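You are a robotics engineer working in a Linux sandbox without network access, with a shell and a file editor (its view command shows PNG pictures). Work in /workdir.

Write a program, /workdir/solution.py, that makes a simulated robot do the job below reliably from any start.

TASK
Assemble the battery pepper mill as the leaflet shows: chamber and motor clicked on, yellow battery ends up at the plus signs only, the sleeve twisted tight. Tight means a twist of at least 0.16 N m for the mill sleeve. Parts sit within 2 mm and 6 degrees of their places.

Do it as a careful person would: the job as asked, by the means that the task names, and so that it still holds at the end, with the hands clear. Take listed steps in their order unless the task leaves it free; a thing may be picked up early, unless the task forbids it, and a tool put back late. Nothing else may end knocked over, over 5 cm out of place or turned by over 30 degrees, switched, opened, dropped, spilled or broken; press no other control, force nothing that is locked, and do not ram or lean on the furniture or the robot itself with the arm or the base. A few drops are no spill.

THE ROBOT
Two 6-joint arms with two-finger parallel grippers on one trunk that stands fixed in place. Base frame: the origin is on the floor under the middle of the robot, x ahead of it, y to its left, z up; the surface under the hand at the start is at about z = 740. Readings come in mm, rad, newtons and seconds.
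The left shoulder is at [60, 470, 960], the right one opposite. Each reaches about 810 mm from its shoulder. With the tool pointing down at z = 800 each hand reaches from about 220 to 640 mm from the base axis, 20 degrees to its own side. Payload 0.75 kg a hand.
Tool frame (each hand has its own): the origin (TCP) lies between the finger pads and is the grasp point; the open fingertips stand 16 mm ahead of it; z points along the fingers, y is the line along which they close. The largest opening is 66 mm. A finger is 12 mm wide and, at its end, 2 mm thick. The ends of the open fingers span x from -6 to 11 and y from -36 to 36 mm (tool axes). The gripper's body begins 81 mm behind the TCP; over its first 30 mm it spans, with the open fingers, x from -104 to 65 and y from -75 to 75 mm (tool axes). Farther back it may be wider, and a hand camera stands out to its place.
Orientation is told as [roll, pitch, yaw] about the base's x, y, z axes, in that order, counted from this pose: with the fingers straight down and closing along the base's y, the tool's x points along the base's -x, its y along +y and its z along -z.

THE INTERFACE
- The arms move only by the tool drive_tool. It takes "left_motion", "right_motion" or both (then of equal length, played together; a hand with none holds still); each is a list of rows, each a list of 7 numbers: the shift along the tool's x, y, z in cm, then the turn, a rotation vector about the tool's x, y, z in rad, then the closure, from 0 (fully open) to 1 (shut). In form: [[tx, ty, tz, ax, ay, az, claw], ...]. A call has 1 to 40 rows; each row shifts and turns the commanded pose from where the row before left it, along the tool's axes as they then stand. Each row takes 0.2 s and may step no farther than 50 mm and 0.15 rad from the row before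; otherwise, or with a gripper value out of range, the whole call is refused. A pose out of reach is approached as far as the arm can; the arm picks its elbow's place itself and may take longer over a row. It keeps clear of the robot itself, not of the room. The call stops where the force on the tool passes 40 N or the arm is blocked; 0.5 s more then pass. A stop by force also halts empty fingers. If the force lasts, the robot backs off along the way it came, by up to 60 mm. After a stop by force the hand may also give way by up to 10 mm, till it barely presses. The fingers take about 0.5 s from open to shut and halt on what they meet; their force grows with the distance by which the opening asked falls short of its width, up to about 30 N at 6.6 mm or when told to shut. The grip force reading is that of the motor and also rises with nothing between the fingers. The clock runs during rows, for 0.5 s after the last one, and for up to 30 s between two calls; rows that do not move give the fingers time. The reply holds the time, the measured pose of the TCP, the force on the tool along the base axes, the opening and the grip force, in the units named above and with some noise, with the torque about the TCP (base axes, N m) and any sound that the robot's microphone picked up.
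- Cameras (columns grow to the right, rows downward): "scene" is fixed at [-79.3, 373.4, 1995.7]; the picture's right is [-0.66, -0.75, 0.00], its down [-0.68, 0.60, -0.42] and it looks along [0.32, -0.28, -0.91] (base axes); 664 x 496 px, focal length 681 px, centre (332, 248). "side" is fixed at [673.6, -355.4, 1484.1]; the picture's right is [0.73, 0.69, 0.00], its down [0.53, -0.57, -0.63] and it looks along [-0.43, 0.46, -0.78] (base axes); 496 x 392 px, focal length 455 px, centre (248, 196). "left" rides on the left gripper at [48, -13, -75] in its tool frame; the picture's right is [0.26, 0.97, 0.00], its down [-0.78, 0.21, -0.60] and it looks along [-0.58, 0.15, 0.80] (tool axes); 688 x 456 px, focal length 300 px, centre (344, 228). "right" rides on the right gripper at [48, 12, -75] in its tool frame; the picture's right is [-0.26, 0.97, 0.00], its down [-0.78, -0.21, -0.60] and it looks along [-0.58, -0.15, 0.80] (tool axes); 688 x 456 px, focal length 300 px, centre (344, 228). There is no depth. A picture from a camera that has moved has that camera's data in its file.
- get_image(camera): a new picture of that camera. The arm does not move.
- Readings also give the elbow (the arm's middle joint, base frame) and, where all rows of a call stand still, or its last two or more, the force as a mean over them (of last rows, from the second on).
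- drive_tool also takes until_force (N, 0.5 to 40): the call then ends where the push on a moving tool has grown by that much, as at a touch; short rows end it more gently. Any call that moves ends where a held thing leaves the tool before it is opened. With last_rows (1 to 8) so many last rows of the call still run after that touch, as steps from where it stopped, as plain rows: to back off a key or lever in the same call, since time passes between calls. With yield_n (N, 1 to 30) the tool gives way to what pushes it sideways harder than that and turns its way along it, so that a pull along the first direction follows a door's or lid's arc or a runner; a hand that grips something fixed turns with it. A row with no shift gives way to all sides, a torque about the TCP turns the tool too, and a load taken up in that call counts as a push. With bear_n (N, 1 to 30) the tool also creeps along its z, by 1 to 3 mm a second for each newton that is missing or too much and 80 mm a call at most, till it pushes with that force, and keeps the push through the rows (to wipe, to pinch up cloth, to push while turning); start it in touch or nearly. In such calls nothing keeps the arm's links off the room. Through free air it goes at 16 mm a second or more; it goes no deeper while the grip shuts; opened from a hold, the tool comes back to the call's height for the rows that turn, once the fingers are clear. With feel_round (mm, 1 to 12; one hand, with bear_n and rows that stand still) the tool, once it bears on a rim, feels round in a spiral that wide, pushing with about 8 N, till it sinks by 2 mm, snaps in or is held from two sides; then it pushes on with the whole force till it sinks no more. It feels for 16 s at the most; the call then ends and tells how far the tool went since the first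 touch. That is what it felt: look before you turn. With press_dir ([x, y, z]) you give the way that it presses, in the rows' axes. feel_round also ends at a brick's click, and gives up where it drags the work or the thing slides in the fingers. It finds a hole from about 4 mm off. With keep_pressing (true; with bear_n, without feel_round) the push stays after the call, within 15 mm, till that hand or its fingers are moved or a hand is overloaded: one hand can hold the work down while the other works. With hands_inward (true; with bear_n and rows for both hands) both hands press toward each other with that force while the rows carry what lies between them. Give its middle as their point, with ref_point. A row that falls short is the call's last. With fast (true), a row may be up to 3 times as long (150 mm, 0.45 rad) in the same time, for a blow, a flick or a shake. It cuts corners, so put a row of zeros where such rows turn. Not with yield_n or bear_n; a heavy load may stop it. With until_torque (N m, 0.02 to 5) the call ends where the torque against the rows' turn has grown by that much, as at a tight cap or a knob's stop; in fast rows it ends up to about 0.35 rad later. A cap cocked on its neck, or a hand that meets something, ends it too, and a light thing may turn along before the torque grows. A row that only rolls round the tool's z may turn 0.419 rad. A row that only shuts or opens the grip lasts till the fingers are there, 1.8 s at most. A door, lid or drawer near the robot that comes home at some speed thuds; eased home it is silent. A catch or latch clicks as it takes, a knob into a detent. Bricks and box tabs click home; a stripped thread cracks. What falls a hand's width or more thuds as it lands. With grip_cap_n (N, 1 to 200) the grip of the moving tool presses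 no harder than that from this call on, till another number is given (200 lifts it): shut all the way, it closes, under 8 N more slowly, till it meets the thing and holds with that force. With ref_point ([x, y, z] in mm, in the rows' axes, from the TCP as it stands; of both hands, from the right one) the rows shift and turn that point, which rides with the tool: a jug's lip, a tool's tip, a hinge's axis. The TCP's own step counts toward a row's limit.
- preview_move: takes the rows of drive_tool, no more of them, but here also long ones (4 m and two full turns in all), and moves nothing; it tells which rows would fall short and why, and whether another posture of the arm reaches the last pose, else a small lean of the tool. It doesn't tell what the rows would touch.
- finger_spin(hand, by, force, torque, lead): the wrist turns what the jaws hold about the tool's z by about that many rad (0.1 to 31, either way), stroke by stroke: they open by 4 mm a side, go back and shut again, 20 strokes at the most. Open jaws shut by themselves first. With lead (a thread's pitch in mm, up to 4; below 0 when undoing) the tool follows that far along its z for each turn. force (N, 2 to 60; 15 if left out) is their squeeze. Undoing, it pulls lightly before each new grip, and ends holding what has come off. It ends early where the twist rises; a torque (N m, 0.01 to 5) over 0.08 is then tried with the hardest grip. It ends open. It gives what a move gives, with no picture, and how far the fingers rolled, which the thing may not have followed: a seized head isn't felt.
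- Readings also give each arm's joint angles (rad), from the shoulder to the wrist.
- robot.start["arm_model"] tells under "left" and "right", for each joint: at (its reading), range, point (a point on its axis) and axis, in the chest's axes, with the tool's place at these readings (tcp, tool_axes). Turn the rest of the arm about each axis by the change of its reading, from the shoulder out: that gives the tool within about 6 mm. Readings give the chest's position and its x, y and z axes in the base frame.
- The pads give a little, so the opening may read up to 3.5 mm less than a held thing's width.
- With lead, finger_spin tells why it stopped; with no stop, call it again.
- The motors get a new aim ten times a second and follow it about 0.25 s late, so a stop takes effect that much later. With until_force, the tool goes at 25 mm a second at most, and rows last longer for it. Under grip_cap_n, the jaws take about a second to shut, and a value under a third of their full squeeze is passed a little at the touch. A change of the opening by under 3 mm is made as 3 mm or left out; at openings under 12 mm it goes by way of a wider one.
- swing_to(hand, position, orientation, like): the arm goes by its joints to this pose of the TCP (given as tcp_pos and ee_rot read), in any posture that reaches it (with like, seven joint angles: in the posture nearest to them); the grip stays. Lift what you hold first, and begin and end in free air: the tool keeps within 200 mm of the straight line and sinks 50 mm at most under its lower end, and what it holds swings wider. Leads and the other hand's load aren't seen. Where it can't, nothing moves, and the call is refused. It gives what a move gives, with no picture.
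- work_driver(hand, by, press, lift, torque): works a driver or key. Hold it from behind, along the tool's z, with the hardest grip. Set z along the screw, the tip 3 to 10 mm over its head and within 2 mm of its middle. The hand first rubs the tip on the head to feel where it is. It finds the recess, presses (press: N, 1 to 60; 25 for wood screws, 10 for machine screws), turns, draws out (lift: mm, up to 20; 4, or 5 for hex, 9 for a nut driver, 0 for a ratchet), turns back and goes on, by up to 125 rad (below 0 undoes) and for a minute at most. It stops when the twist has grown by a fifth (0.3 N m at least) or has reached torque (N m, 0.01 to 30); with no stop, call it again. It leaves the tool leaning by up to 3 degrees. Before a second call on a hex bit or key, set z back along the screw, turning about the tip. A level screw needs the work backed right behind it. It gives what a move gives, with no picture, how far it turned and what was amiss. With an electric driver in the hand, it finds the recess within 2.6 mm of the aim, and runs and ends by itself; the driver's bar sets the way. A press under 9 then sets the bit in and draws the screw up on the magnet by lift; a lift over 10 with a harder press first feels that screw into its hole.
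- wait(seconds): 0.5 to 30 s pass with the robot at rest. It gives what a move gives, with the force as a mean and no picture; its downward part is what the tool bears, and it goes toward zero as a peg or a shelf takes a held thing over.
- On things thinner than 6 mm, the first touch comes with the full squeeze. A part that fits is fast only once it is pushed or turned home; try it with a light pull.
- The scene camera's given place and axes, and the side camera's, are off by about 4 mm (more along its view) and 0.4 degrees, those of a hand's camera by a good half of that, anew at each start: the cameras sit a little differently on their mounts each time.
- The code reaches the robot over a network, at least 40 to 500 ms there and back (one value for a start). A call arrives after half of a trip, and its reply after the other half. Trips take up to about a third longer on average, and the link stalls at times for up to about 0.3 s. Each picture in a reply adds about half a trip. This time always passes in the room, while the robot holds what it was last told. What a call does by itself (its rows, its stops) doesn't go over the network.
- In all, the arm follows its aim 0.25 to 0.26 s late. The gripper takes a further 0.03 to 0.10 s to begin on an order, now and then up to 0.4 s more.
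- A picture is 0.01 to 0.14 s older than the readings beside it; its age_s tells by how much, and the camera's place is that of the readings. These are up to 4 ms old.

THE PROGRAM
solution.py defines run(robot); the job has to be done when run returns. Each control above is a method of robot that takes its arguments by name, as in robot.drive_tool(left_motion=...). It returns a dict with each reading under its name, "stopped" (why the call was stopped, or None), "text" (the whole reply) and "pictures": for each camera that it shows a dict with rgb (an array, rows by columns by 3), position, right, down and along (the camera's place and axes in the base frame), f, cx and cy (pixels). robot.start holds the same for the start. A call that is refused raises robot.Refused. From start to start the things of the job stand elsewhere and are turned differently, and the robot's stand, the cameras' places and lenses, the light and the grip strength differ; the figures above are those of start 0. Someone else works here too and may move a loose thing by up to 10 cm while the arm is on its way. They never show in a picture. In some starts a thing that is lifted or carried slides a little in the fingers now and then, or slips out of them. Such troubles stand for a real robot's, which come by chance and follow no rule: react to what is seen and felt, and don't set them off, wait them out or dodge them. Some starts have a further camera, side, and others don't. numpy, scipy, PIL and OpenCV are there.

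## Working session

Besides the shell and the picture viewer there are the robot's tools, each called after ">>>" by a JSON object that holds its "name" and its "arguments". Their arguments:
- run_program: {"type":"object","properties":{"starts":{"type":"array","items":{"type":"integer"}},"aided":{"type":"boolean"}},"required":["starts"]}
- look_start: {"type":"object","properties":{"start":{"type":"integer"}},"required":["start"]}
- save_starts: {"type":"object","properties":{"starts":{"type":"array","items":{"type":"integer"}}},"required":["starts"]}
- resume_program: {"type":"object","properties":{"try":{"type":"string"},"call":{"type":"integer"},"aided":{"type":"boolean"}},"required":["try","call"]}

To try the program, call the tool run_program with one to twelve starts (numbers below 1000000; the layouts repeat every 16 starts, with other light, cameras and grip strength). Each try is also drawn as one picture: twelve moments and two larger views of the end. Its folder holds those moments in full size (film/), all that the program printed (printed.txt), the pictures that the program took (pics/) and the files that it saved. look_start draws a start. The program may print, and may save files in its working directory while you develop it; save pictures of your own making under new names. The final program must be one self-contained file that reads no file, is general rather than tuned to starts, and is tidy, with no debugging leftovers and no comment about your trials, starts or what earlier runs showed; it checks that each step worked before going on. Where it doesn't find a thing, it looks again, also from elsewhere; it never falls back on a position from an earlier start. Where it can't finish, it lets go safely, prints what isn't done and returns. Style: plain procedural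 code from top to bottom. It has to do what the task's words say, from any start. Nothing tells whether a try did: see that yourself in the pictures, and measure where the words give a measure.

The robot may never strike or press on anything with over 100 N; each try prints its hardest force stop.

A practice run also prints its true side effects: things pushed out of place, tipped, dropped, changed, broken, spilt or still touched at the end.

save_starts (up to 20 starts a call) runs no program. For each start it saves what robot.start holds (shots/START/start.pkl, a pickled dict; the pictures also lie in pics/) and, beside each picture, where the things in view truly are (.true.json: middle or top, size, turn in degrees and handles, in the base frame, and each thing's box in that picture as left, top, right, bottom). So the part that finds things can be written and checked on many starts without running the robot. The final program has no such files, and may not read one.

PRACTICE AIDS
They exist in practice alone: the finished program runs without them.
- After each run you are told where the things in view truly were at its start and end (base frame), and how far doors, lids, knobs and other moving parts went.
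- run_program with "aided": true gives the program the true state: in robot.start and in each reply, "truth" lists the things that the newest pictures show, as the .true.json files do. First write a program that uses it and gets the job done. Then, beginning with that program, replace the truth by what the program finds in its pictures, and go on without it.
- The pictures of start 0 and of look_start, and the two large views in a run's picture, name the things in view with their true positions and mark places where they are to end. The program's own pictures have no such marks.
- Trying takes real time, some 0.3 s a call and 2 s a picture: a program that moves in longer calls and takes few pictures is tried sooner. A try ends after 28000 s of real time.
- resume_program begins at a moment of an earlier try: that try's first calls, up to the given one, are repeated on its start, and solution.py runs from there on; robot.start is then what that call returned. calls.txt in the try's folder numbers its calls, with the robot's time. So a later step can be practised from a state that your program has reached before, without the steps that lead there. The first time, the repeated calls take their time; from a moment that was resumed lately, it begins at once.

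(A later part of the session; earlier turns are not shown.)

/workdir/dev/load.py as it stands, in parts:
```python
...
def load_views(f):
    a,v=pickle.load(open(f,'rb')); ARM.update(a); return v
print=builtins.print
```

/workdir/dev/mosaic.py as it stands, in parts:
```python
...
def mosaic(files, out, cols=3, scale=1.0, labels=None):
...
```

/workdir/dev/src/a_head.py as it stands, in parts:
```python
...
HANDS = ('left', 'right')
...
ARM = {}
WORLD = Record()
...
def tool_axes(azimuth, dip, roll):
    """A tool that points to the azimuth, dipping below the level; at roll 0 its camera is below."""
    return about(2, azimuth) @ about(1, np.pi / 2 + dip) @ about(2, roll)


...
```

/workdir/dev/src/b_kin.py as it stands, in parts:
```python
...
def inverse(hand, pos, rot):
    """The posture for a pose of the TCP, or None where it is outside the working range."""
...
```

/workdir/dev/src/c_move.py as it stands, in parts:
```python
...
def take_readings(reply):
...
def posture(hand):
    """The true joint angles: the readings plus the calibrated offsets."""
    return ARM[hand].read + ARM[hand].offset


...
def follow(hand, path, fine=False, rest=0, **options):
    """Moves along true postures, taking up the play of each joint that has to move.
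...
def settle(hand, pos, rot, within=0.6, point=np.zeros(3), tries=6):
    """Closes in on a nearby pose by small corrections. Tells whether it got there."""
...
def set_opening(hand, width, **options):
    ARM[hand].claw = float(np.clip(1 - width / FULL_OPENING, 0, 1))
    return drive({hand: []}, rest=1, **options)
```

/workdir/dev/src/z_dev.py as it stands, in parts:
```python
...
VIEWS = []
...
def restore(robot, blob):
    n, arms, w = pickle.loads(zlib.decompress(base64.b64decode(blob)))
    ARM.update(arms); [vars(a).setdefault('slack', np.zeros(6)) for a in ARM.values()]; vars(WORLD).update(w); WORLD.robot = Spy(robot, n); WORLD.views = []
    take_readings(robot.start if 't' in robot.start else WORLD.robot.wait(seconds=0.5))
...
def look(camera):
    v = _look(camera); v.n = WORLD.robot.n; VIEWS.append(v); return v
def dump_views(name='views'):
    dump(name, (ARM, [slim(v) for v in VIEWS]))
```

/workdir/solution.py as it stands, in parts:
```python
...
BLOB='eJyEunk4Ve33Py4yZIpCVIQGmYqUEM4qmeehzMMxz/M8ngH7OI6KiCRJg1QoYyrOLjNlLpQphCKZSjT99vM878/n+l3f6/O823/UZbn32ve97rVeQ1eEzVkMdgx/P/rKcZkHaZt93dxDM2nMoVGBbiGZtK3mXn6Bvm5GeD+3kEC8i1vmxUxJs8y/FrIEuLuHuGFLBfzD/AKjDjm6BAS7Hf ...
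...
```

```bash
cd /workdir; cat dev/src/e_cal.py dev/src/z_dev.py dev/build.py dev/load.py dev/e3.py dev/e4.py dev/mosaic.py
```

```text
# ---------------------------------------------------------------- calibration

# Poses of the left hand for the survey (x, y, z, azimuth, dip, roll); the right hand mirrors them.
SURVEY = [(290, 70, 965, 0, 90, 10), (260, 60, 1000, 0, 90, 20), (440, 150, 980, 0, 90, -10),
          (400, 380, 990, -110, 75, -150), (410, 290, 1000, -110, 45, -170), (320, 340, 990, -40, 45, -170),
          (450, 320, 970, -60, 45, -110), (380, 380, 970, -90, 60, -110), (450, 260, 955, 0, 90, 70),
          (330, 240, 1000, 40, 60, 170), (350, 180, 1000, 40, 30, -160), (480, 200, 965, 30, 60, -170),
          (300, 420, 980, -30, 38, 40)]
PARKING = (300, 340, 1020, 0, 90, 0)
CALIBRATION_SPREAD = np.tile([0.03, 0.02, 0.02, 0.04, 0.04, 0.08, 2, 2, 2, 0.003, 0.003, 0.003], 2)


def mirrored_posture(hand, pose):
    x, y, z, azimuth, dip, roll = pose
    s = SIDE[hand]
    return inverse(hand, np.array([x, s * y, z], float), tool_axes(*np.radians([s * azimuth, dip, s * roll])))


def features(view):
    grey = cv2.cvtColor(view.rgb, cv2.COLOR_RGB2GRAY)
    grey = np.clip(grey * (150.0 / max(np.percentile(grey, 70), 30)), 0, 255).astype(np.uint8)
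    free = cv2.erode(1 - own_fingers(view), np.ones((11, 11), np.uint8))
    spots, descriptors = cv2.SIFT_create(1500, contrastThreshold=0.012, enable_precise_upscale=True
                                         ).detectAndCompute(grey, free)
    if descriptors is None:
        return np.zeros((0, 2)), np.zeros((0, 128), np.float32)
    return np.array([s.pt for s in spots]), np.sqrt(descriptors / descriptors.sum(axis=1, keepdims=True))


def match_features(a, b, slack):
    """Index pairs of like features whose rays meet, within slack rad, over the table."""
    if min(len(a.spots), len(b.spots)) < 10 or norm(a.pos - b.pos) < 25:
        return []
    ray_a, ray_b = rays(a, a.spots), rays(b, b.spots)
    across = unit(np.cross(unit(b.pos - a.pos), ray_a))
    distance = 2 - 2 * a.descriptors @ b.descriptors.T + 9.0 * (np.abs(across @ ray_b.T) > 2 * slack + 0.03)
    best = distance.argmin(axis=1)
    first, second = np.partition(distance, 1, axis=1)[:, :2].T
    index = np.flatnonzero((first < 0.6 * second) & (first < 0.3)
                           & (distance.argmin(axis=0)[best] == np.arange(len(best))))
    index = index[np.abs((across[index] * ray_b[best[index]]).sum(axis=1)) < slack]
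    if slack > 0.02:
        if len(index) < 12:
            return []
        inliers = cv2.findEssentialMat((a.spots[index] - a.centre) / a.f, (b.spots[best[index]] - b.centre) / b.f,
                                       np.eye(3), cv2.RANSAC, 0.999, 0.8 / a.f)[1]
        index = index[inliers.ravel() > 0] if inliers is not None and inliers.sum() >= 10 else []
    return [(i, best[i]) for i in index]


def meeting_point(origins, directions):
    """The point nearest to some rays, and how well they fix it (0 for parallel rays)."""
    across = np.eye(3) - directions[:, :, None] * directions[:, None, :]
    total = across.sum(axis=0)
    return (np.linalg.solve(total + 1e-9 * np.eye(3), np.einsum('nij,nj->i', across, origins)),
            np.linalg.eigvalsh(total)[0])


def feature_tracks(views, slack):
    """Points seen in three pictures or more, and their sightings (view, point, column, row)."""
    group = {}
    for i, j in itertools.combinations(range(len(views)), 2):
        for m, n in match_features(views[i], views[j], slack):
            a, b = group.setdefault((i, m), [(i, m)]), group.setdefault((j, n), [(j, n)])
            if a is not b and not {v for v, _ in a} & {v for v, _ in b}:
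                a += b
                group.update({key: a for key in b})
    points, sightings = [], []
    for track in {id(t): t for t in group.values() if len(t) >= 3}.values():
        origins = np.array([views[i].pos for i, _ in track])
        directions = np.array([rays(views[i], views[i].spots[k]) for i, k in track])
        point, spread = meeting_point(origins, directions)
        if (spread > 0.02 and 690 < point[2] < 1030
                and norm(unit(point - origins) - directions).max() < slack + 0.01):
            sightings += [(i, len(points), *views[i].spots[k]) for i, k in track]
            points.append(point)
    return np.array(points), np.array(sightings)


def adjust_bundle(views, points, sightings, scales):
    """Fits joint offsets, camera mounts and points to the sightings. Gives the misses in pixels."""
    seen_by, which = sightings[:, 0].astype(int), sightings[:, 1].astype(int)
    for scale in scales:
        miss = np.zeros((len(which), 2))
        by_point, by_arm = np.zeros((len(which), 2, 3)), np.zeros((len(which), 2, 24))
        for i, view in enumerate(views):
            rows = seen_by == i
            pixels, depth = project(view, points[which[rows]])
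            miss[rows] = pixels - sightings[rows, 2:]
            slope = np.concatenate([np.broadcast_to(view.f * np.eye(2), (len(depth), 2, 2)),
                                    (view.centre - pixels)[:, :, None]], axis=2)
            by_point[rows] = slope / np.maximum(depth, 20)[:, None, None] @ view.rot.T
            by_pose = np.concatenate([-by_point[rows], np.cross(
                by_point[rows], (points[which[rows]] - view.pos)[:, None, :])], axis=2)
            motion = np.c_[jacobian(view.camera, view.read + ARM[view.camera].offset, view.pos),
                           np.kron(np.eye(2), view.tool_rot)]
            first = 12 * HANDS.index(view.camera)
            by_arm[rows, :, first:first + 12] = by_pose @ motion
        weight = 1 / (1 + (norm(miss) / scale) ** 2) / max(scale, 1.0) ** 2
        own, mixed, pull = np.zeros((len(points), 3, 3)), np.zeros((len(points), 24, 3)), np.zeros((len(points), 3))
        np.add.at(own, which, np.einsum('n,nki,nkj->nij', weight, by_point, by_point))
        np.add.at(mixed, which, np.einsum('n,nki,nkj->nij', weight, by_arm, by_point))
        np.add.at(pull, which, np.einsum('n,nki,nk->ni', weight, by_point, miss))
        own = np.linalg.inv(own + 1e-7 * np.eye(3))
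        values = np.concatenate([np.r_[ARM[hand].offset, ARM[hand].mount] for hand in HANDS])
        normal = (np.einsum('n,nki,nkj->ij', weight, by_arm, by_arm) + np.diag(CALIBRATION_SPREAD ** -2.0)
                  - np.einsum('nij,nkj->ik', mixed @ own, mixed))
        step = -np.linalg.solve(normal, np.einsum('n,nki,nk->i', weight, by_arm, miss)
                                + values / CALIBRATION_SPREAD ** 2 - np.einsum('nij,nj->i', mixed @ own, pull))
        points -= np.einsum('nij,nj->ni', own, pull + np.einsum('nij,i->nj', mixed, step))
        for hand, value in zip(HANDS, (values + step).reshape(2, 12)):
            ARM[hand].offset, ARM[hand].mount = value[:6], value[6:]
        for view in views:
            place_view(view)
    return norm(miss), np.sqrt(np.diag(np.linalg.inv(normal)))


def calibrate(views):
    """Finds the joint offsets and camera mounts of both arms. Tells whether they are well known."""
    for view in views:
        place_view(view)
        view.spots, view.descriptors = features(view)
    for slack, scales in ((0.14, 20 * 0.7 ** np.arange(11)), (0.012, [2, 1, 1, 0.7]), (0.004, [1, 0.6, 0.5, 0.5])):
        points, sightings = feature_tracks(views, slack)
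        if len(points) < 30:
            return False
        miss, doubt = adjust_bundle(views, points, sightings, scales)
        print('DEV cal', len(points), len(sightings), np.median(miss), (doubt.reshape(2, 12) * ([57.3] * 6 + [1] * 3 + [57.3] * 3)).max(0))  # DEV
    WORLD.landmarks = points
    return np.median(miss) < 0.6 and doubt.reshape(2, 12)[:, :6].max() < 0.005


# ---------------------------------------------------------------- dev helpers
import pickle, time, base64, zlib
np.set_printoptions(precision=2, suppress=True, linewidth=200)
import builtins, traceback
def print(*a, **k):
    with open('log.txt', 'a') as f: builtins.print(*a, file=f)
class Spy:
    def __init__(self, robot, n=0):
        self.robot = robot; self.start = robot.start; self.Refused = robot.Refused; self.n = n; self.truth = robot.start.get('truth')
    def __getattr__(self, name):
        def call(**kw):
            r = getattr(self.robot, name)(**kw); self.n += 1
            if name == 'get_image' and r.get('truth'): self.truth = r['truth']
            if name != 'get_image':
                std = ('stops so far', 't:', 'left_', 'right_', 'chest', 'left joints', 'right joints', 'truth')
                extra = [l for l in r['text'].split('\n') if not l.startswith(std)]
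                if extra: print('   #%d %s %s: %s' % (self.n, name, {k: v for k, v in kw.items() if 'motion' not in k}, ' | '.join(extra)[:600]))
            return r
        return call
VIEWS = []
def dump(name, obj):
    pickle.dump(obj, open(name + '.pkl', 'wb'))
def slim(v):
    return Record(**{k: x for k, x in vars(v).items() if k in ('camera','rgb','f','centre','pos','rot','given_pos','given_rot','read','width','tool_pos','tool_rot','tag','n')})
def checkpoint(name):
    w = {k: v for k, v in vars(WORLD).items() if k not in ('robot', 'reply', 'views')}
    dump('ck_' + name, (WORLD.robot.n, ARM, w)); print('CHECKPOINT', name, 'call', WORLD.robot.n, 't', WORLD.reply['t'])
def restore(robot, blob):
    n, arms, w = pickle.loads(zlib.decompress(base64.b64decode(blob)))
    ARM.update(arms); [vars(a).setdefault('slack', np.zeros(6)) for a in ARM.values()]; vars(WORLD).update(w); WORLD.robot = Spy(robot, n); WORLD.views = []
    take_readings(robot.start if 't' in robot.start else WORLD.robot.wait(seconds=0.5))
_look = look
def look(camera):
    v = _look(camera); v.n = WORLD.robot.n; VIEWS.append(v); return v
def dump_views(name='views'):
    dump(name, (ARM, [slim(v) for v in VIEWS]))

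import sys,glob,base64,zlib,os
# usage: build.py experiment.py [checkpoint.pkl]   |   build.py final
src=''.join(open(f).read() for f in sorted(glob.glob('dev/src/[a-y]_*.py')))
if sys.argv[1]=='final':
    src=''.join(l for l in src.splitlines(True) if not l.rstrip().endswith('# DEV'))
else:
    src+=open('dev/src/z_dev.py').read()
    if len(sys.argv)>2: src+='BLOB=%r\n'%base64.b64encode(zlib.compress(open(sys.argv[2],'rb').read())).decode()
    src+=open(sys.argv[1]).read()
compile(src,'solution.py','exec')
open('solution.py','w').write(src.rstrip()+'\n')
import glob,sys
sys.path.insert(0,'dev')
for _f in sorted(glob.glob('dev/src/[a-z]_*.py')): exec(compile(open(_f).read(),_f,'exec'))
from mosaic import mosaic
def load_views(f):
    a,v=pickle.load(open(f,'rb')); ARM.update(a); return v
print=builtins.print
def own_fingers(view):
    g=cv2.GaussianBlur(cv2.cvtColor(view.rgb,cv2.COLOR_RGB2GRAY),(0,0),3)
    return (g<35).astype(np.uint8)
def run(robot):
    start_arms(Spy(robot))
    follow('right',[mirrored_posture('right',PARKING)])
    views=[]
    for hand in HANDS:
        for pose in SURVEY:
            q=mirrored_posture(hand,pose); follow(hand,[q],rest=1); views.append(look(hand))
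            print(hand,(posture(hand)-q)*1000,tool_pose(hand)[0]-forward(hand,q)[0])
        follow(hand,[mirrored_posture(hand,PARKING)])
    look('scene')
    t=time.time(); print(calibrate(views),time.time()-t)
    for h in HANDS: print(h,np.degrees(ARM[h].offset),ARM[h].mount[:3],np.degrees(ARM[h].mount[3:]),ARM[h].rising*1000,ARM[h].falling*1000)
    dump_views()
    take_readings(WORLD.robot.wait(seconds=0.5)); checkpoint('cal')
def T(az,dip,roll): return tool_axes(*np.radians([az,dip,roll]))
def go(h,p,R,fine=0,**k):
    p=np.array(p,float); q=inverse(h,p,R)
    if q is None: print('NO IK',h,p); return
    follow(h,[q],**k)
    if fine: print('settled',settle(h,p,R,fine))
def snap(c,tag):
    v=look(c); v.tag=tag; print('pic',len(VIEWS)-1,c,tag,v.n,ARM[c].width)
def grip(h,w):
    set_opening(h,w); print('grip',w,ARM[h].width,WORLD.reply[h+'_gripper_force'],WORLD.reply['t'])
def run(robot):
  restore(robot,BLOB)
  try:
    L,R='left','right'
    go(L,[450,150,930],T(0,60,0))
    for w in (66,52,40,26,14,0):
        grip(L,w); snap(L,'finger')
    grip(L,66)
    go(L,[371,133,900],T(0,90,0))
    for p,o in (([371,133,803],(0,90,0)),([345,133,815],(0,90,0)),([340,133,800],(0,55,0))):
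        go(L,p,T(*o),0.5); snap(L,'foot')
    go(L,[394,264,900],T(0,90,0))
    for p,o in (([394,264,820],(0,90,0)),([350,264,820],(0,90,0)),([355,264,815],(0,55,0)),([425,332,790],(0,90,0)),([400,332,792],(0,60,0))):
        go(L,p,T(*o),0.5); snap(L,'chamber/ring')
    go(L,[420,300,900],T(0,90,0)); go(L,[440,98,900],T(0,90,0))
    for p,o in (([440,98,820],(0,90,0)),([440,98,800],(-70,40,0)),([440,108,785],(-70,40,0))):
        go(L,p,T(*o),0.5); snap(L,'shaft')
    go(L,[420,120,920],T(0,90,0))
    go(L,[269,162,920],T(-30,90,0)); go(L,[269,162,830],T(-30,90,0),0.5); snap(L,'motor')
    go(L,[269,162,800],T(-30,90,0),0.5); go(L,[269,162,770],T(-30,90,0),0.5); snap(L,'motor'); grip(L,0); snap(L,'motor held')
    go(L,[269,162,900],T(-30,90,0)); snap(L,'motor held')
    go(L,[350,60,950],T(-90,90,0)); go(R,[350,-110,960],T(90,30,0)); snap(R,'motor bottom')
    go(R,[350,-50,965],T(90,30,0)); snap(R,'motor bottom')
    go(R,[375,-50,985],T(90,40,0)); snap(R,'motor bottom')
    go(R,[350,-160,960],T(90,30,0)); go(L,[350,60,950],T(0,90,0)); snap(R,'motor side'); go(R,[350,-40,960],T(90,30,0)); snap(R,'motor side')
    go(R,[350,-160,960],T(90,30,0)); go(L,[350,60,950],T(90,90,0)); snap(R,'motor top')
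    go(R,[350,-40,965],T(90,30,0)); snap(R,'motor top')
    go(R,[365,-40,990],T(90,45,0)); snap(R,'motor top')
    go(R,[350,-160,960],T(90,30,0))
    go(L,[269,162,900],T(-30,90,0)); go(L,[269,162,790],T(-30,90,0),1);go(L,[269,162,771],T(-30,90,0),1); grip(L,66); go(L,[269,162,900],T(-30,90,0))
    go(L,[300,260,960],T(0,90,0))
    go(R,[300,-51,900],T(-5,90,0)); go(R,[300,-51,800],T(-5,90,0),0.5); snap(R,'battery'); go(R,[300,-51,800],T(85,90,0),0.5); snap(R,'battery'); go(R,[290,-51,800],T(20,50,0),0.5); snap(R,'battery')
    go(R,[300,-51,900],T(-5,90,0)); go(R,[430,-88,900],T(25,90,0)); snap(R,'sleeve'); go(R,[430,-88,830],T(25,90,0),0.5); snap(R,'sleeve')
    go(R,[430,-88,782],T(25,90,0),0.5); snap(R,'sleeve'); grip(R,0); go(R,[430,-88,900],T(25,90,0)); snap(R,'sleeve held')
    go(R,[350,-60,950],T(90,90,0)); go(L,[350,160,960],T(-90,30,0)); snap(L,'sleeve end'); go(L,[350,70,965],T(-90,30,0)); snap(L,'sleeve end'); go(L,[370,70,990],T(-90,45,0)); snap(L,'sleeve end')
    go(L,[350,160,960],T(-90,30,0)); go(R,[350,-60,950],T(0,90,0)); snap(L,'sleeve side'); go(L,[350,60,960],T(-90,30,0)); snap(L,'sleeve side');  go(L,[350,160,960],T(-90,30,0))
    go(R,[350,-60,950],T(-80,90,0)); go(L,[350,70,965],T(-90,30,0)); snap(L,'sleeve top')
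  except Exception: print(traceback.format_exc())
  dump_views()
import sys, cv2, numpy as np
def mosaic(files, out, cols=3, scale=1.0, labels=None):
    ims=[cv2.imread(f) if isinstance(f,str) else f for f in files]
    h=max(i.shape[0] for i in ims); w=max(i.shape[1] for i in ims)
    rows=(len(ims)+cols-1)//cols
    M=np.zeros((rows*h,cols*w,3),np.uint8)
    for k,i in enumerate(ims):
        i=i.copy()
        lab=labels[k] if labels else (files[k][-32:] if isinstance(files[k],str) else str(k))
        cv2.putText(i,lab,(3,14),cv2.FONT_HERSHEY_SIMPLEX,0.45,(0,255,255),1)
        M[(k//cols)*h:(k//cols)*h+i.shape[0],(k%cols)*w:(k%cols)*w+i.shape[1]]=i
    if scale!=1: M=cv2.resize(M,None,fx=scale,fy=scale,interpolation=cv2.INTER_AREA if scale<1 else cv2.INTER_CUBIC)
    cv2.imwrite(out,M)
if __name__=='__main__':
    mosaic(sys.argv[4:],sys.argv[1],int(sys.argv[2]),float(sys.argv[3]))
```

```bash
cd /workdir; cat > /tmp/v.py <<'E'
exec(open('dev/load.py').read())
V=load_views('runs/007_start0/views.pkl')
idx=[int(a) for a in sys.argv[3:]]
mosaic([V[i].rgb[...,::-1] for i in idx],'dev/m1.png',int(sys.argv[1]),float(sys.argv[2]),['%d %s w%.0f'%(i,V[i].tag,V[i].width) for i in idx])
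E
python3 /tmp/v.py 3 0.85 0 2 5 6 7 8 9 10 11
```

```text
(no output)
```

View /workdir/dev/m1.png

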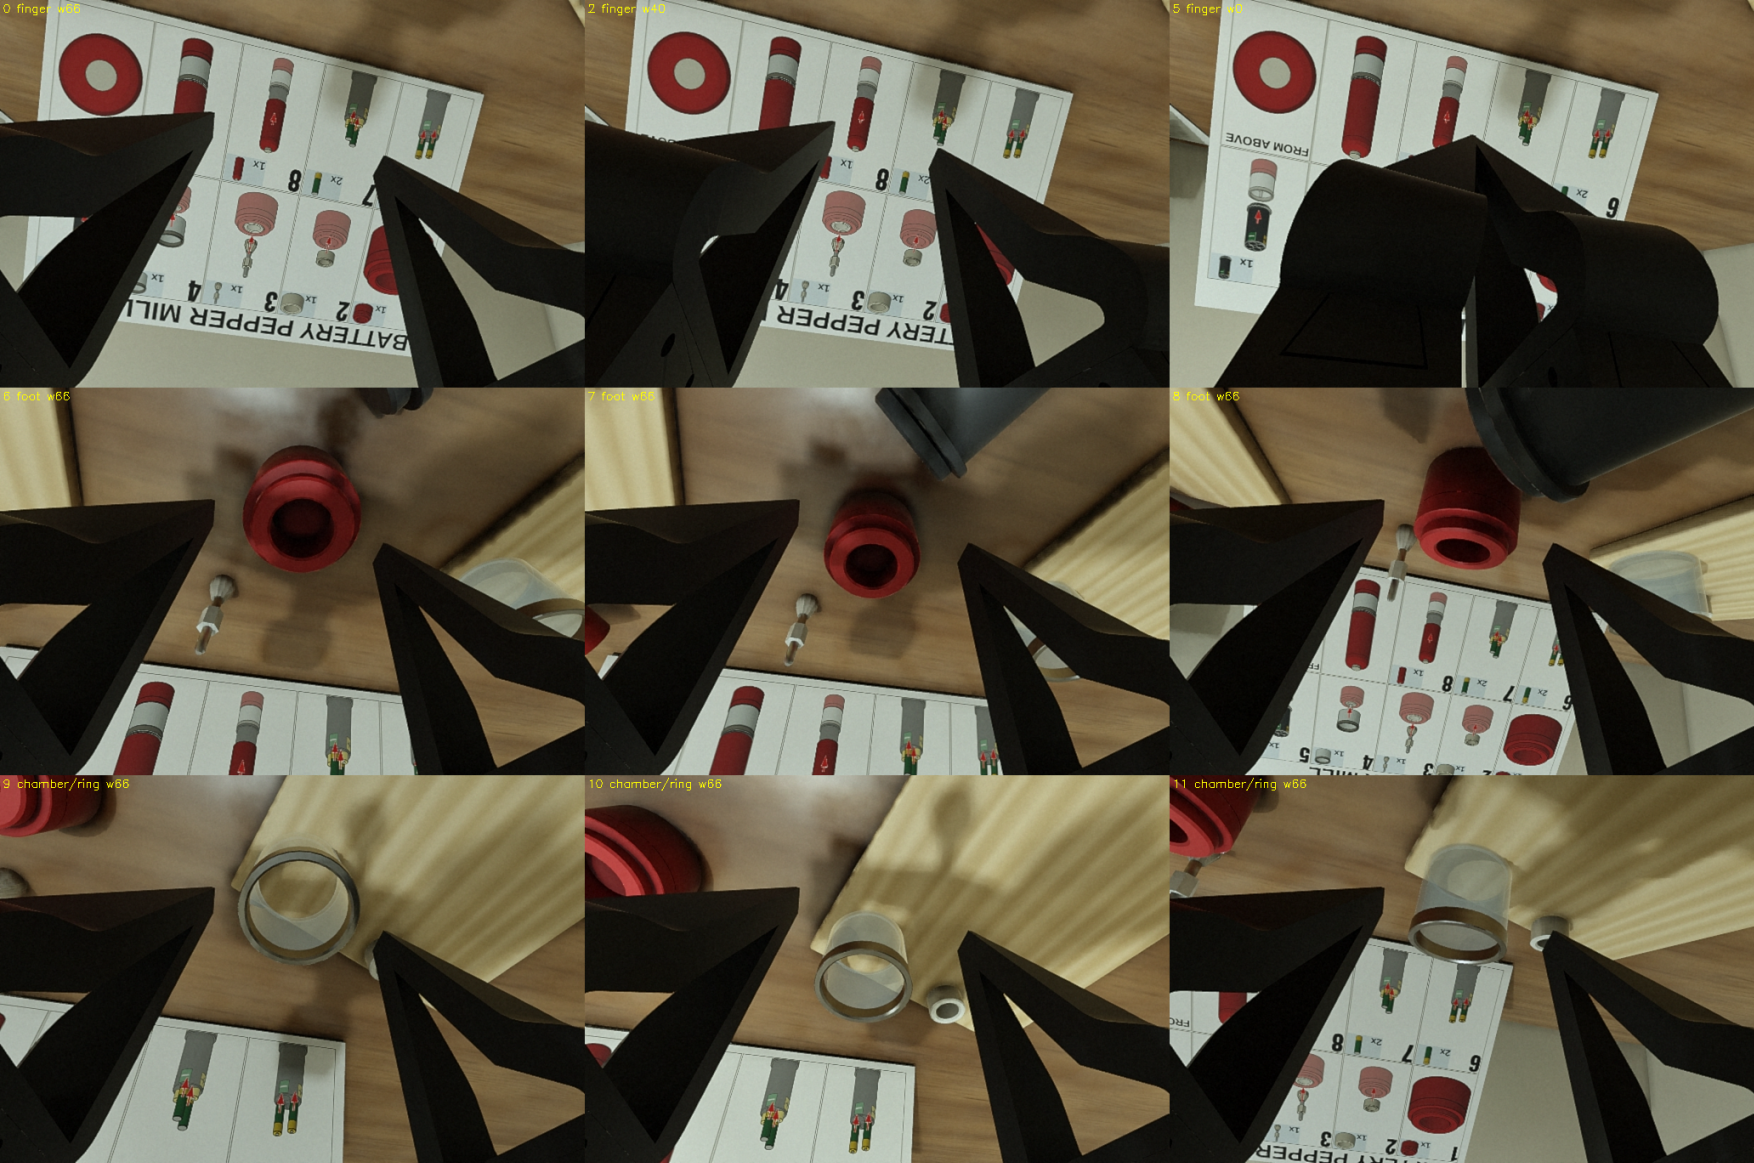

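```bash
cd /workdir; python3 /tmp/v.py 3 0.85 14 16 20 34 35 36 37 38 40
```

```text
(no output)
```

View /workdir/dev/m1.png

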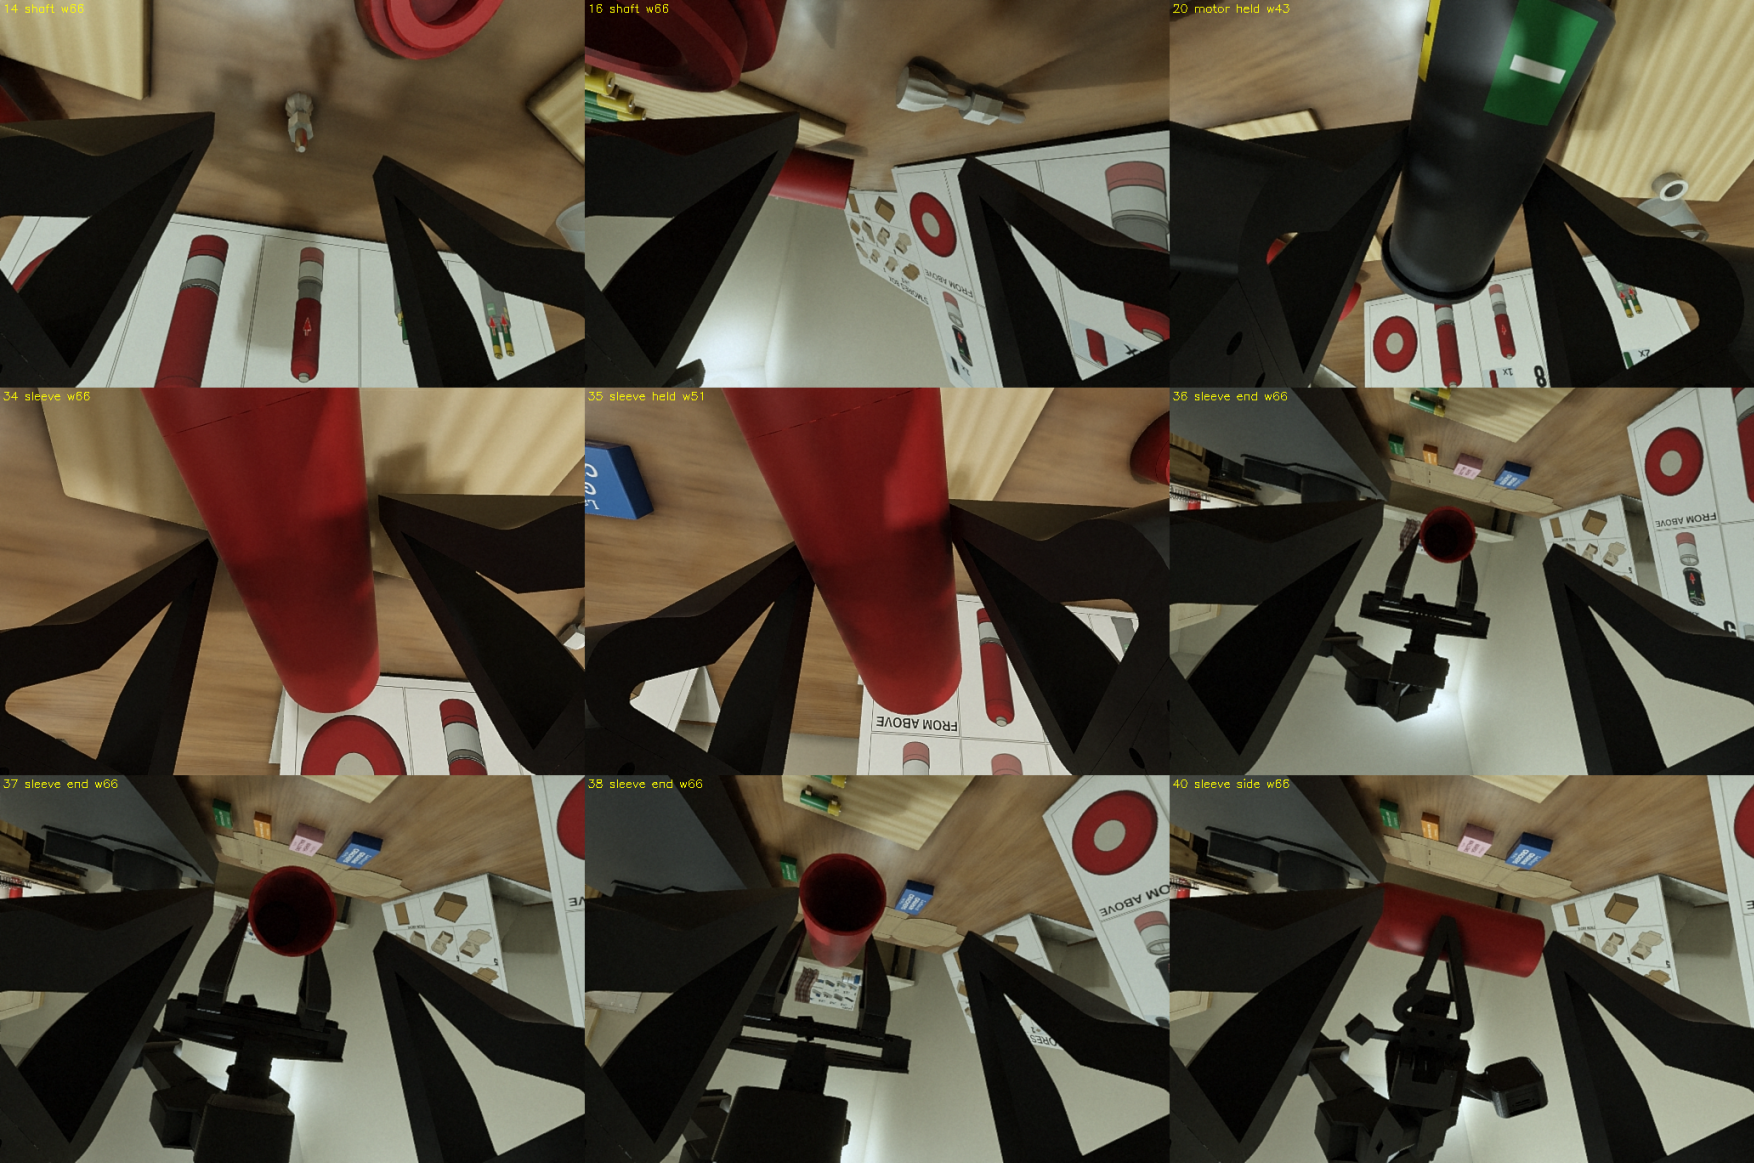

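```bash
cd /workdir; cat > /tmp/carve.py <<'E'
exec(open('dev/load.py').read())
V=load_views('runs/007_start0/views.pkl')
import re
for i,v in enumerate(V): print(i,v.camera,v.tag,v.n,round(v.width,1),end=' | ')
print(); print(open('runs/007_start0/calls.txt').read()[-1200:])
E
python3 /tmp/carve.py; ls runs/007_start0 runs/007_start0/pics | head -40
```

```text
0 left finger 60 66.1 | 1 left finger 62 52.1 | 2 left finger 64 40.0 | 3 left finger 66 26.0 | 4 left finger 68 14.0 | 5 left finger 70 0.0 | 6 left foot 80 65.8 | 7 left foot 88 65.8 | 8 left foot 96 65.8 | 9 left chamber/ring 105 65.8 | 10 left chamber/ring 113 65.8 | 11 left chamber/ring 121 65.8 | 12 left chamber/ring 124 66.1 | 13 left chamber/ring 132 65.8 | 14 left shaft 142 65.8 | 15 left shaft 150 65.8 | 16 left shaft 158 65.8 | 17 left motor 166 65.8 | 18 left motor 179 65.8 | 19 left motor held 181 43.4 | 20 left motor held 183 43.4 | 21 right motor bottom 186 66.1 | 22 right motor bottom 188 66.1 | 23 right motor bottom 190 66.1 | 24 right motor side 193 66.1 | 25 right motor side 195 66.1 | 26 right motor top 198 66.1 | 27 right motor top 200 66.1 | 28 right motor top 202 66.1 | 29 right battery 228 66.1 | 30 right battery 230 66.1 | 31 right battery 238 66.1 | 32 right sleeve 241 66.1 | 33 right sleeve 249 66.1 | 34 right sleeve 257 66.1 | 35 right sleeve held 260 51.2 | 36 left sleeve end 263 66.1 | 37 left sleeve end 265 66.1 | 38 left sleeve end 267 66.1 | 39 left sleeve side 270 66.1 | 40 left sleeve side 272 66.1 | 41 left sleeve top 276 66.1 | 
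2.1 s drive_tool
225 263.0 s drive_tool
226 263.8 s drive_tool
227 264.6 s drive_tool
228 264.7 s get_image
229 267.5 s drive_tool
230 267.6 s get_image
231 270.9 s drive_tool
232 271.7 s drive_tool
233 272.5 s drive_tool
234 273.3 s drive_tool
235 274.1 s drive_tool
236 274.9 s drive_tool
237 276.0 s drive_tool
238 276.1 s get_image
239 278.4 s drive_tool
240 279.9 s drive_tool
241 279.9 s get_image
242 281.0 s drive_tool
243 281.8 s drive_tool
244 282.7 s drive_tool
245 283.5 s drive_tool
246 284.3 s drive_tool
247 285.1 s drive_tool
248 285.9 s drive_tool
249 286.0 s get_image
250 287.1 s drive_tool
251 287.9 s drive_tool
252 288.7 s drive_tool
253 289.5 s drive_tool
254 290.3 s drive_tool
255 291.2 s drive_tool
256 292.1 s drive_tool
257 292.2 s get_image
258 293.8 s drive_tool
259 295.0 s drive_tool
260 295.1 s get_image
261 297.3 s drive_tool
262 301.3 s drive_tool
263 301.4 s get_image
264 302.7 s drive_tool
265 302.8 s get_image
266 304.4 s drive_tool
267 304.6 s get_image
268 306.0 s drive_tool
269 308.8 s drive_tool
270 308.9 s get_image
271 310.2 s drive_tool
272 310.3 s get_image
273 311.5 s drive_tool
274 314.1 s drive_tool
275 315.3 s drive_tool
276 315.4 s get_image

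runs/007_start0:
calls.txt
film
film.png
log.txt
pics
printed.txt
solution.py
views.pkl

runs/007_start0/pics:
074_left.json
074_left.png
076_left.json
076_left.png
078_left.json
078_left.png
081_left.json
081_left.png
083_left.json
083_left.png
085_left.json
085_left.png
097_left.json
097_left.png
105_left.json
105_left.png
114_left.json
114_left.png
124_left.json
124_left.png
133_left.json
133_left.png
142_left.json
142_left.png
146_left.json
146_left.png
155_left.json
155_left.png
166_left.json
```

```bash
cd /workdir; sed -n 8,60p runs/007_start0/log.txt | cut -c1-150
```

```text
pic 3 left finger 66 26.0
grip 14 14.0 0.0 105.9
pic 4 left finger 68 14.0
grip 0 0.0 23.8 106.8
pic 5 left finger 70 0.0
grip 66 65.8 0.1 108.2
DEV settle [1.51 0.62 0.63] 0.34 [-1.  1.  1.  1. -1. -1.]
DEV settle [-0.38 -0.48  2.45] 0.12 [-0.57 -1.    0.88  1.    0.19 -1.  ]
DEV settle [ 0.33 -0.17  1.74] 0.35 [ 1.   -1.   -0.68 -0.6   0.62  1.  ]
DEV settle [-0.68  0.73  0.26] 0.38 [ 1.   -1.    1.   -1.    0.07  1.  ]
DEV settle [-0.28 -0.67 -0.16] 0.12 [ 1.   -0.96  0.91 -0.37  0.76  0.53]
DEV settle [-0.29  0.43 -0.25] 0.45 [ 1.    1.   -1.    0.4   0.05 -0.89]
settled False
pic 6 left foot 80 65.8
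DEV settle [-1.07 -0.56  3.55] 0.58 [ 1. -1.  1. -1. -1.  1.]
DEV settle [ 2.02 -0.84  0.35] 0.23 [-0.83 -0.82 -0.18  1.   -0.64 -0.13]
DEV settle [ 2.62 -0.23  0.25] 0.14 [-1.   1.  -1.  -0.2  1.  -1. ]
DEV settle [-0.27 -1.03 -0.34] 0.08 [ 0.26  1.   -1.   -1.    1.    0.78]
DEV settle [-0.97  0.06 -1.44] 0.19 [ 1.    1.   -0.73 -1.    0.67  1.  ]
DEV settle [-0.18  0.56 -0.34] 0.08 [ 1.    0.97  1.   -1.   -1.    1.  ]
settled False
pic 7 left foot 88 65.8
DEV settle [-1.87 -0.38  1.81] 0.64 [ 1. -1.  1. -1. -1.  1.]
DEV settle [-0.13  0.55  1.19] 0.3 [ 0.11 -1.    1.    1.   -1.   -1.  ]
DEV settle [ 0.66  0.36 -0.7 ] 0.34 [-1.   -0.8   0.35  1.   -0.09 -1.  ]
DEV settle [ 1.4  -1.24 -0.8 ] 0.15 [-1.    1.   -1.   -1.    0.49  0.74]
DEV settle [ 0.71 -0.65 -0.4 ] 0.21 [-1.  1. -1. -1. -1.  1.]
DEV settle [-0.43  1.35 -0.29] 0.32 [-0.91  0.97 -0.69  0.67 -0.12 -0.47]
settled False
pic 8 left foot 96 65.8
DEV settle [ 2.55 -0.25 -0.05] 0.27 [-1.  1.  1.  1. -1. -1.]
DEV settle [ 1.05 -0.07  1.96] 0.35 [-1.    0.79 -1.   -0.73 -0.3  -0.05]
DEV settle [-1.35  0.63 -0.13] 0.14 [-0.59 -1.   -0.04 -1.    0.52  1.  ]
DEV settle [-1.55  0.62 -0.32] 0.17 [ 1.   -1.    1.   -0.2  -1.    0.06]
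DEV settle [-1.55  1.12 -0.42] 0.17 [ 0.46 -1.    1.    1.   -1.   -1.  ]
DEV settle [-0.74 -0.26 -0.23] 0.26 [ 0.63 -0.98  1.   -1.   -0.6   0.45]
settled False
pic 9 left chamber/ring 105 65.8
DEV settle [-1.84  0.4   0.53] 0.36 [ 1. -1.  1. -1. -1.  1.]
DEV settle [1.34 0.69 0.13] 0.07 [-0.79 -0.88  0.35 -1.   -0.21 -0.09]
DEV settle [1.33 0.47 0.13] 0.33 [-1.  1. -1.  1.  1. -1.]
DEV settle [1.15 0.2  0.33] 0.19 [-1.    1.   -1.   -1.    1.   -0.12]
DEV settle [ 0.26 -0.9   0.72] 0.14 [ 0.42  0.97 -1.   -1.    1.    1.  ]
DEV settle [-0.54 -1.71  0.22] 0.17 [ 1.   -1.   -1.   -0.72  0.43  1.  ]
settled True
pic 10 left chamber/ring 113 65.8
DEV settle [-1.13  0.14 -1.14] 0.58 [ 1. -1.  1. -1. -1.  1.]
DEV settle [0.87 0.2  1.84] 0.66 [-0.08  0.82  0.26  1.    1.   -1.  ]
DEV settle [ 1.52 -0.72  0.95] 0.3 [ 0.89 -0.96 -1.    1.    1.   -0.63]
DEV settle [ 0.62 -0.32  1.04] 0.09 [ 0.58  0.86 -1.    1.    1.   -1.  ]
DEV settle [ 0.05 -0.54 -0.45] 0.26 [-1.   -0.94 -0.91 -1.   -0.3   1.  ]
DEV settle [-0.26 -0.65  0.16] 0.2 [ 0.85  1.    1.   -1.   -0.19  1.  ]
settled False
```

```bash
cd /workdir; cat > dev/h.py <<'E'
def T(az,dip,roll): return tool_axes(*np.radians([az,dip,roll]))
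def go(h,p,R,fine=0,**k):
    p=np.array(p,float); q=inverse(h,p,R)
    if q is None: print('NO IK',h,p); return
    s=follow(h,[q],**k)
    if fine: print('settled',settle(h,p,R,fine))
    return s
def snap(c,tag):
    v=look(c); v.tag=tag; print('pic',len(VIEWS)-1,c,tag,v.n); return v
def grip(h,w,**k):
    set_opening(h,w,**k); print('grip',w,ARM[h].width,WORLD.reply[h+'_gripper_force'],WORLD.reply['t'])
E
python3 - <<'E'
import re
p='/workdir/dev/src/z_dev.py'; s=open(p).read()
s=s.replace("'tag','n')","'tag','n','arms')")
s=s.replace("v.n = WORLD.robot.n; VIEWS","v.n = WORLD.robot.n; v.arms = {h: (posture(h), ARM[h].width) for h in HANDS}; VIEWS")
open(p,'w').write(s)
p='/workdir/dev/build.py'; s=open(p).read()
s=s.replace("    src+=open(sys.argv[1]).read()","    src+=open('dev/h.py').read()+open(sys.argv[1]).read()")
open(p,'w').write(s)
E
cat > dev/e5.py <<'E'
def raw(h,rows,tag,**k):
    a=ARM[h]; take_readings(WORLD.robot.drive_tool(**{h+'_motion':[list(r)+[a.claw] for r in rows]},**k)); show(h,tag)
def show(h,tag):
    a=ARM[h]; print('%-10s'%tag,a.read_pos-WORLD.p0,np.round((a.read-WORLD.q0)*1000,1),a.force,WORLD.reply['t'])
def run(robot):
  restore(robot,BLOB)
  try:
    L,R='left','right'
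    go(L,[400,150,900],T(0,90,0)); go(L,[400,150,870],T(0,90,0))
    WORLD.p0,WORLD.q0=ARM[L].read_pos,ARM[L].read
    for i in range(3): take_readings(WORLD.robot.wait(seconds=0.5)); show(L,'wait')
    for i in range(5): raw(L,[[0]*6],'zero')
    for i in range(6): raw(L,[[0,0,1e-4,0,0,0]],'tiny')
    for i in range(8): raw(L,[[0,0.03,0,0,0,0]],'y+.3')
    for i in range(8): raw(L,[[0,-0.03,0,0,0,0]],'y-.3')
    for i in range(10): raw(L,[[0,0,0.1,0,0,0]],'down1')
    for i in range(8): raw(L,[[0,0,-2,0,0,0],[0]*6,[0]*6]+[[0,0,0.4,0,0,0]]*5,'updown')
    for i in range(6): raw(L,[[0,0,-2,0,0,0],[0]*6,[0]*6]+[[0,0,0.4,0,0,0]]*5+[[0]*6]*4,'updownrest')
    for i in range(4): raw(L,[[0,0,-3,0,0,0],[0]*6,[0]*6]+[[0,0,1,0,0,0]]*3,'updown_uf',until_force=30)
    go(L,[400,150,950],T(0,90,0))
    go(R,[350,-160,975],T(90,25,0))
    for az in (0,30,60,90,120,-30,-60,-90,-120,-150,180):
        if inverse(L,np.array([350,60,960.]),T(az,90,0)) is None: continue
        go(L,[350,60,960],T(az,90,0),rest=1); snap(R,'grip%d'%az)
    go(L,[350,60,960],T(0,90,0))
    for o in ((-90,30,0),(-90,30,90),(-90,0,90),(-60,10,90),(-60,10,0)):
        go(L,[350,80,1000],T(*o),rest=1); snap(R,'front')
    go(L,[350,60,960],T(0,90,0)); go(R,[350,-60,965],T(90,25,0))
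    for az in (0,-45,-90,90):
        go(L,[350,60,960],T(az,90,0),rest=1); snap(R,'near%d'%az)
    go(R,[350,-160,975],T(90,25,0)); go(L,[350,260,1000],T(0,90,0))
    go(R,[450,-100,1000],T(60,10,0))
    for w in (66,52,40,26,14,0):
        grip(R,w); snap(R,'finger')
  except Exception: print(traceback.format_exc())
  dump_views()
E
python3 dev/build.py dev/e5.py runs/006_start0/ck_cal.pkl
```

```text
(no output)
```

>>> {"name": "resume_program", "arguments": {"try": "runs/006_start0", "call": 57}}

```text
start 0: the program ran to its end; ended at 269 s after 118 calls; force stops 0; side effects: none; picture: runs/008_start0/film.png
truly, at the start (base frame, mm): mill foot middle [371.0, 133.0, 760.0], turned -82.0 degrees; burr ring middle [425.0, 332.0, 758.0], turned 138.0 degrees; burr shaft middle [440.0, 98.0, 769.0], turned -61.0 degrees; battery middle [305.0, -5.0, 757.0], turned -95.0 degrees; battery middle [301.0, -51.0, 757.0], turned -95.0 degrees; battery middle [296.0, -97.0, 757.0], turned -95.0 degrees; battery middle [292.0, -143.0, 757.0], turned -95.0 degrees; pepper chamber middle [394.0, 264.0, 772.0], turned -75.0 degrees; motor unit middle [269.0, 162.0, 764.0], turned 60.0 degrees; mill sleeve middle [430.0, -88.0, 776.0], turned -155.0 degrees; grinder parts board middle [343.0, 349.0, 745.0], turned -109.0 degrees; battery parts board middle [348.0, -78.0, 749.0], turned -95.0 degrees; leaflet middle [635.0, 142.0, 873.0], turned -87.0 degrees; milk chocolate middle [295.0, -355.0, 748.0], turned -87.0 degrees; mint chocolate middle [220.0, -355.0, 748.0], turned -93.0 degrees; marshmallow pack middle [380.0, -352.0, 752.0], turned -94.0 degrees
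truly, at the end (base frame, mm): mill foot middle [371.0, 133.0, 760.0], turned -82.0 degrees; burr ring middle [425.0, 332.0, 758.0], turned 138.0 degrees; burr shaft middle [440.0, 98.0, 769.0], turned -61.0 degrees; battery middle [305.0, -5.0, 757.0], turned -95.0 degrees; battery middle [301.0, -51.0, 757.0], turned -95.0 degrees; battery middle [296.0, -97.0, 757.0], turned -95.0 degrees; battery middle [292.0, -143.0, 757.0], turned -95.0 degrees; pepper chamber middle [394.0, 264.0, 772.0], turned -75.0 degrees; motor unit middle [269.0, 162.0, 764.0], turned 60.0 degrees; mill sleeve middle [430.0, -88.0, 776.0], turned -155.0 degrees; grinder parts board middle [343.0, 349.0, 745.0], turned -109.0 degrees; battery parts board middle [348.0, -78.0, 749.0], turned -95.0 degrees; cracker pack middle [480.0, -337.0, 751.0], turned -88.0 degrees; leaflet middle [635.0, 142.0, 873.0], turned -87.0 degrees; marshmallow pack middle [380.0, -352.0, 752.0], turned -94.0 degrees; milk chocolate middle [295.0, -355.0, 748.0], turned -87.0 degrees
truly, parts that move: brown pizza box left front ear turns from 90 (shut) to 0 (open) degrees: -0 at the start, -0 to -0 on the way, -0 at the end; brown pizza box left side turns from 90 (shut) to 0 (open) degrees: 0 at the start, 0 to 0 on the way, 0 at the end
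```

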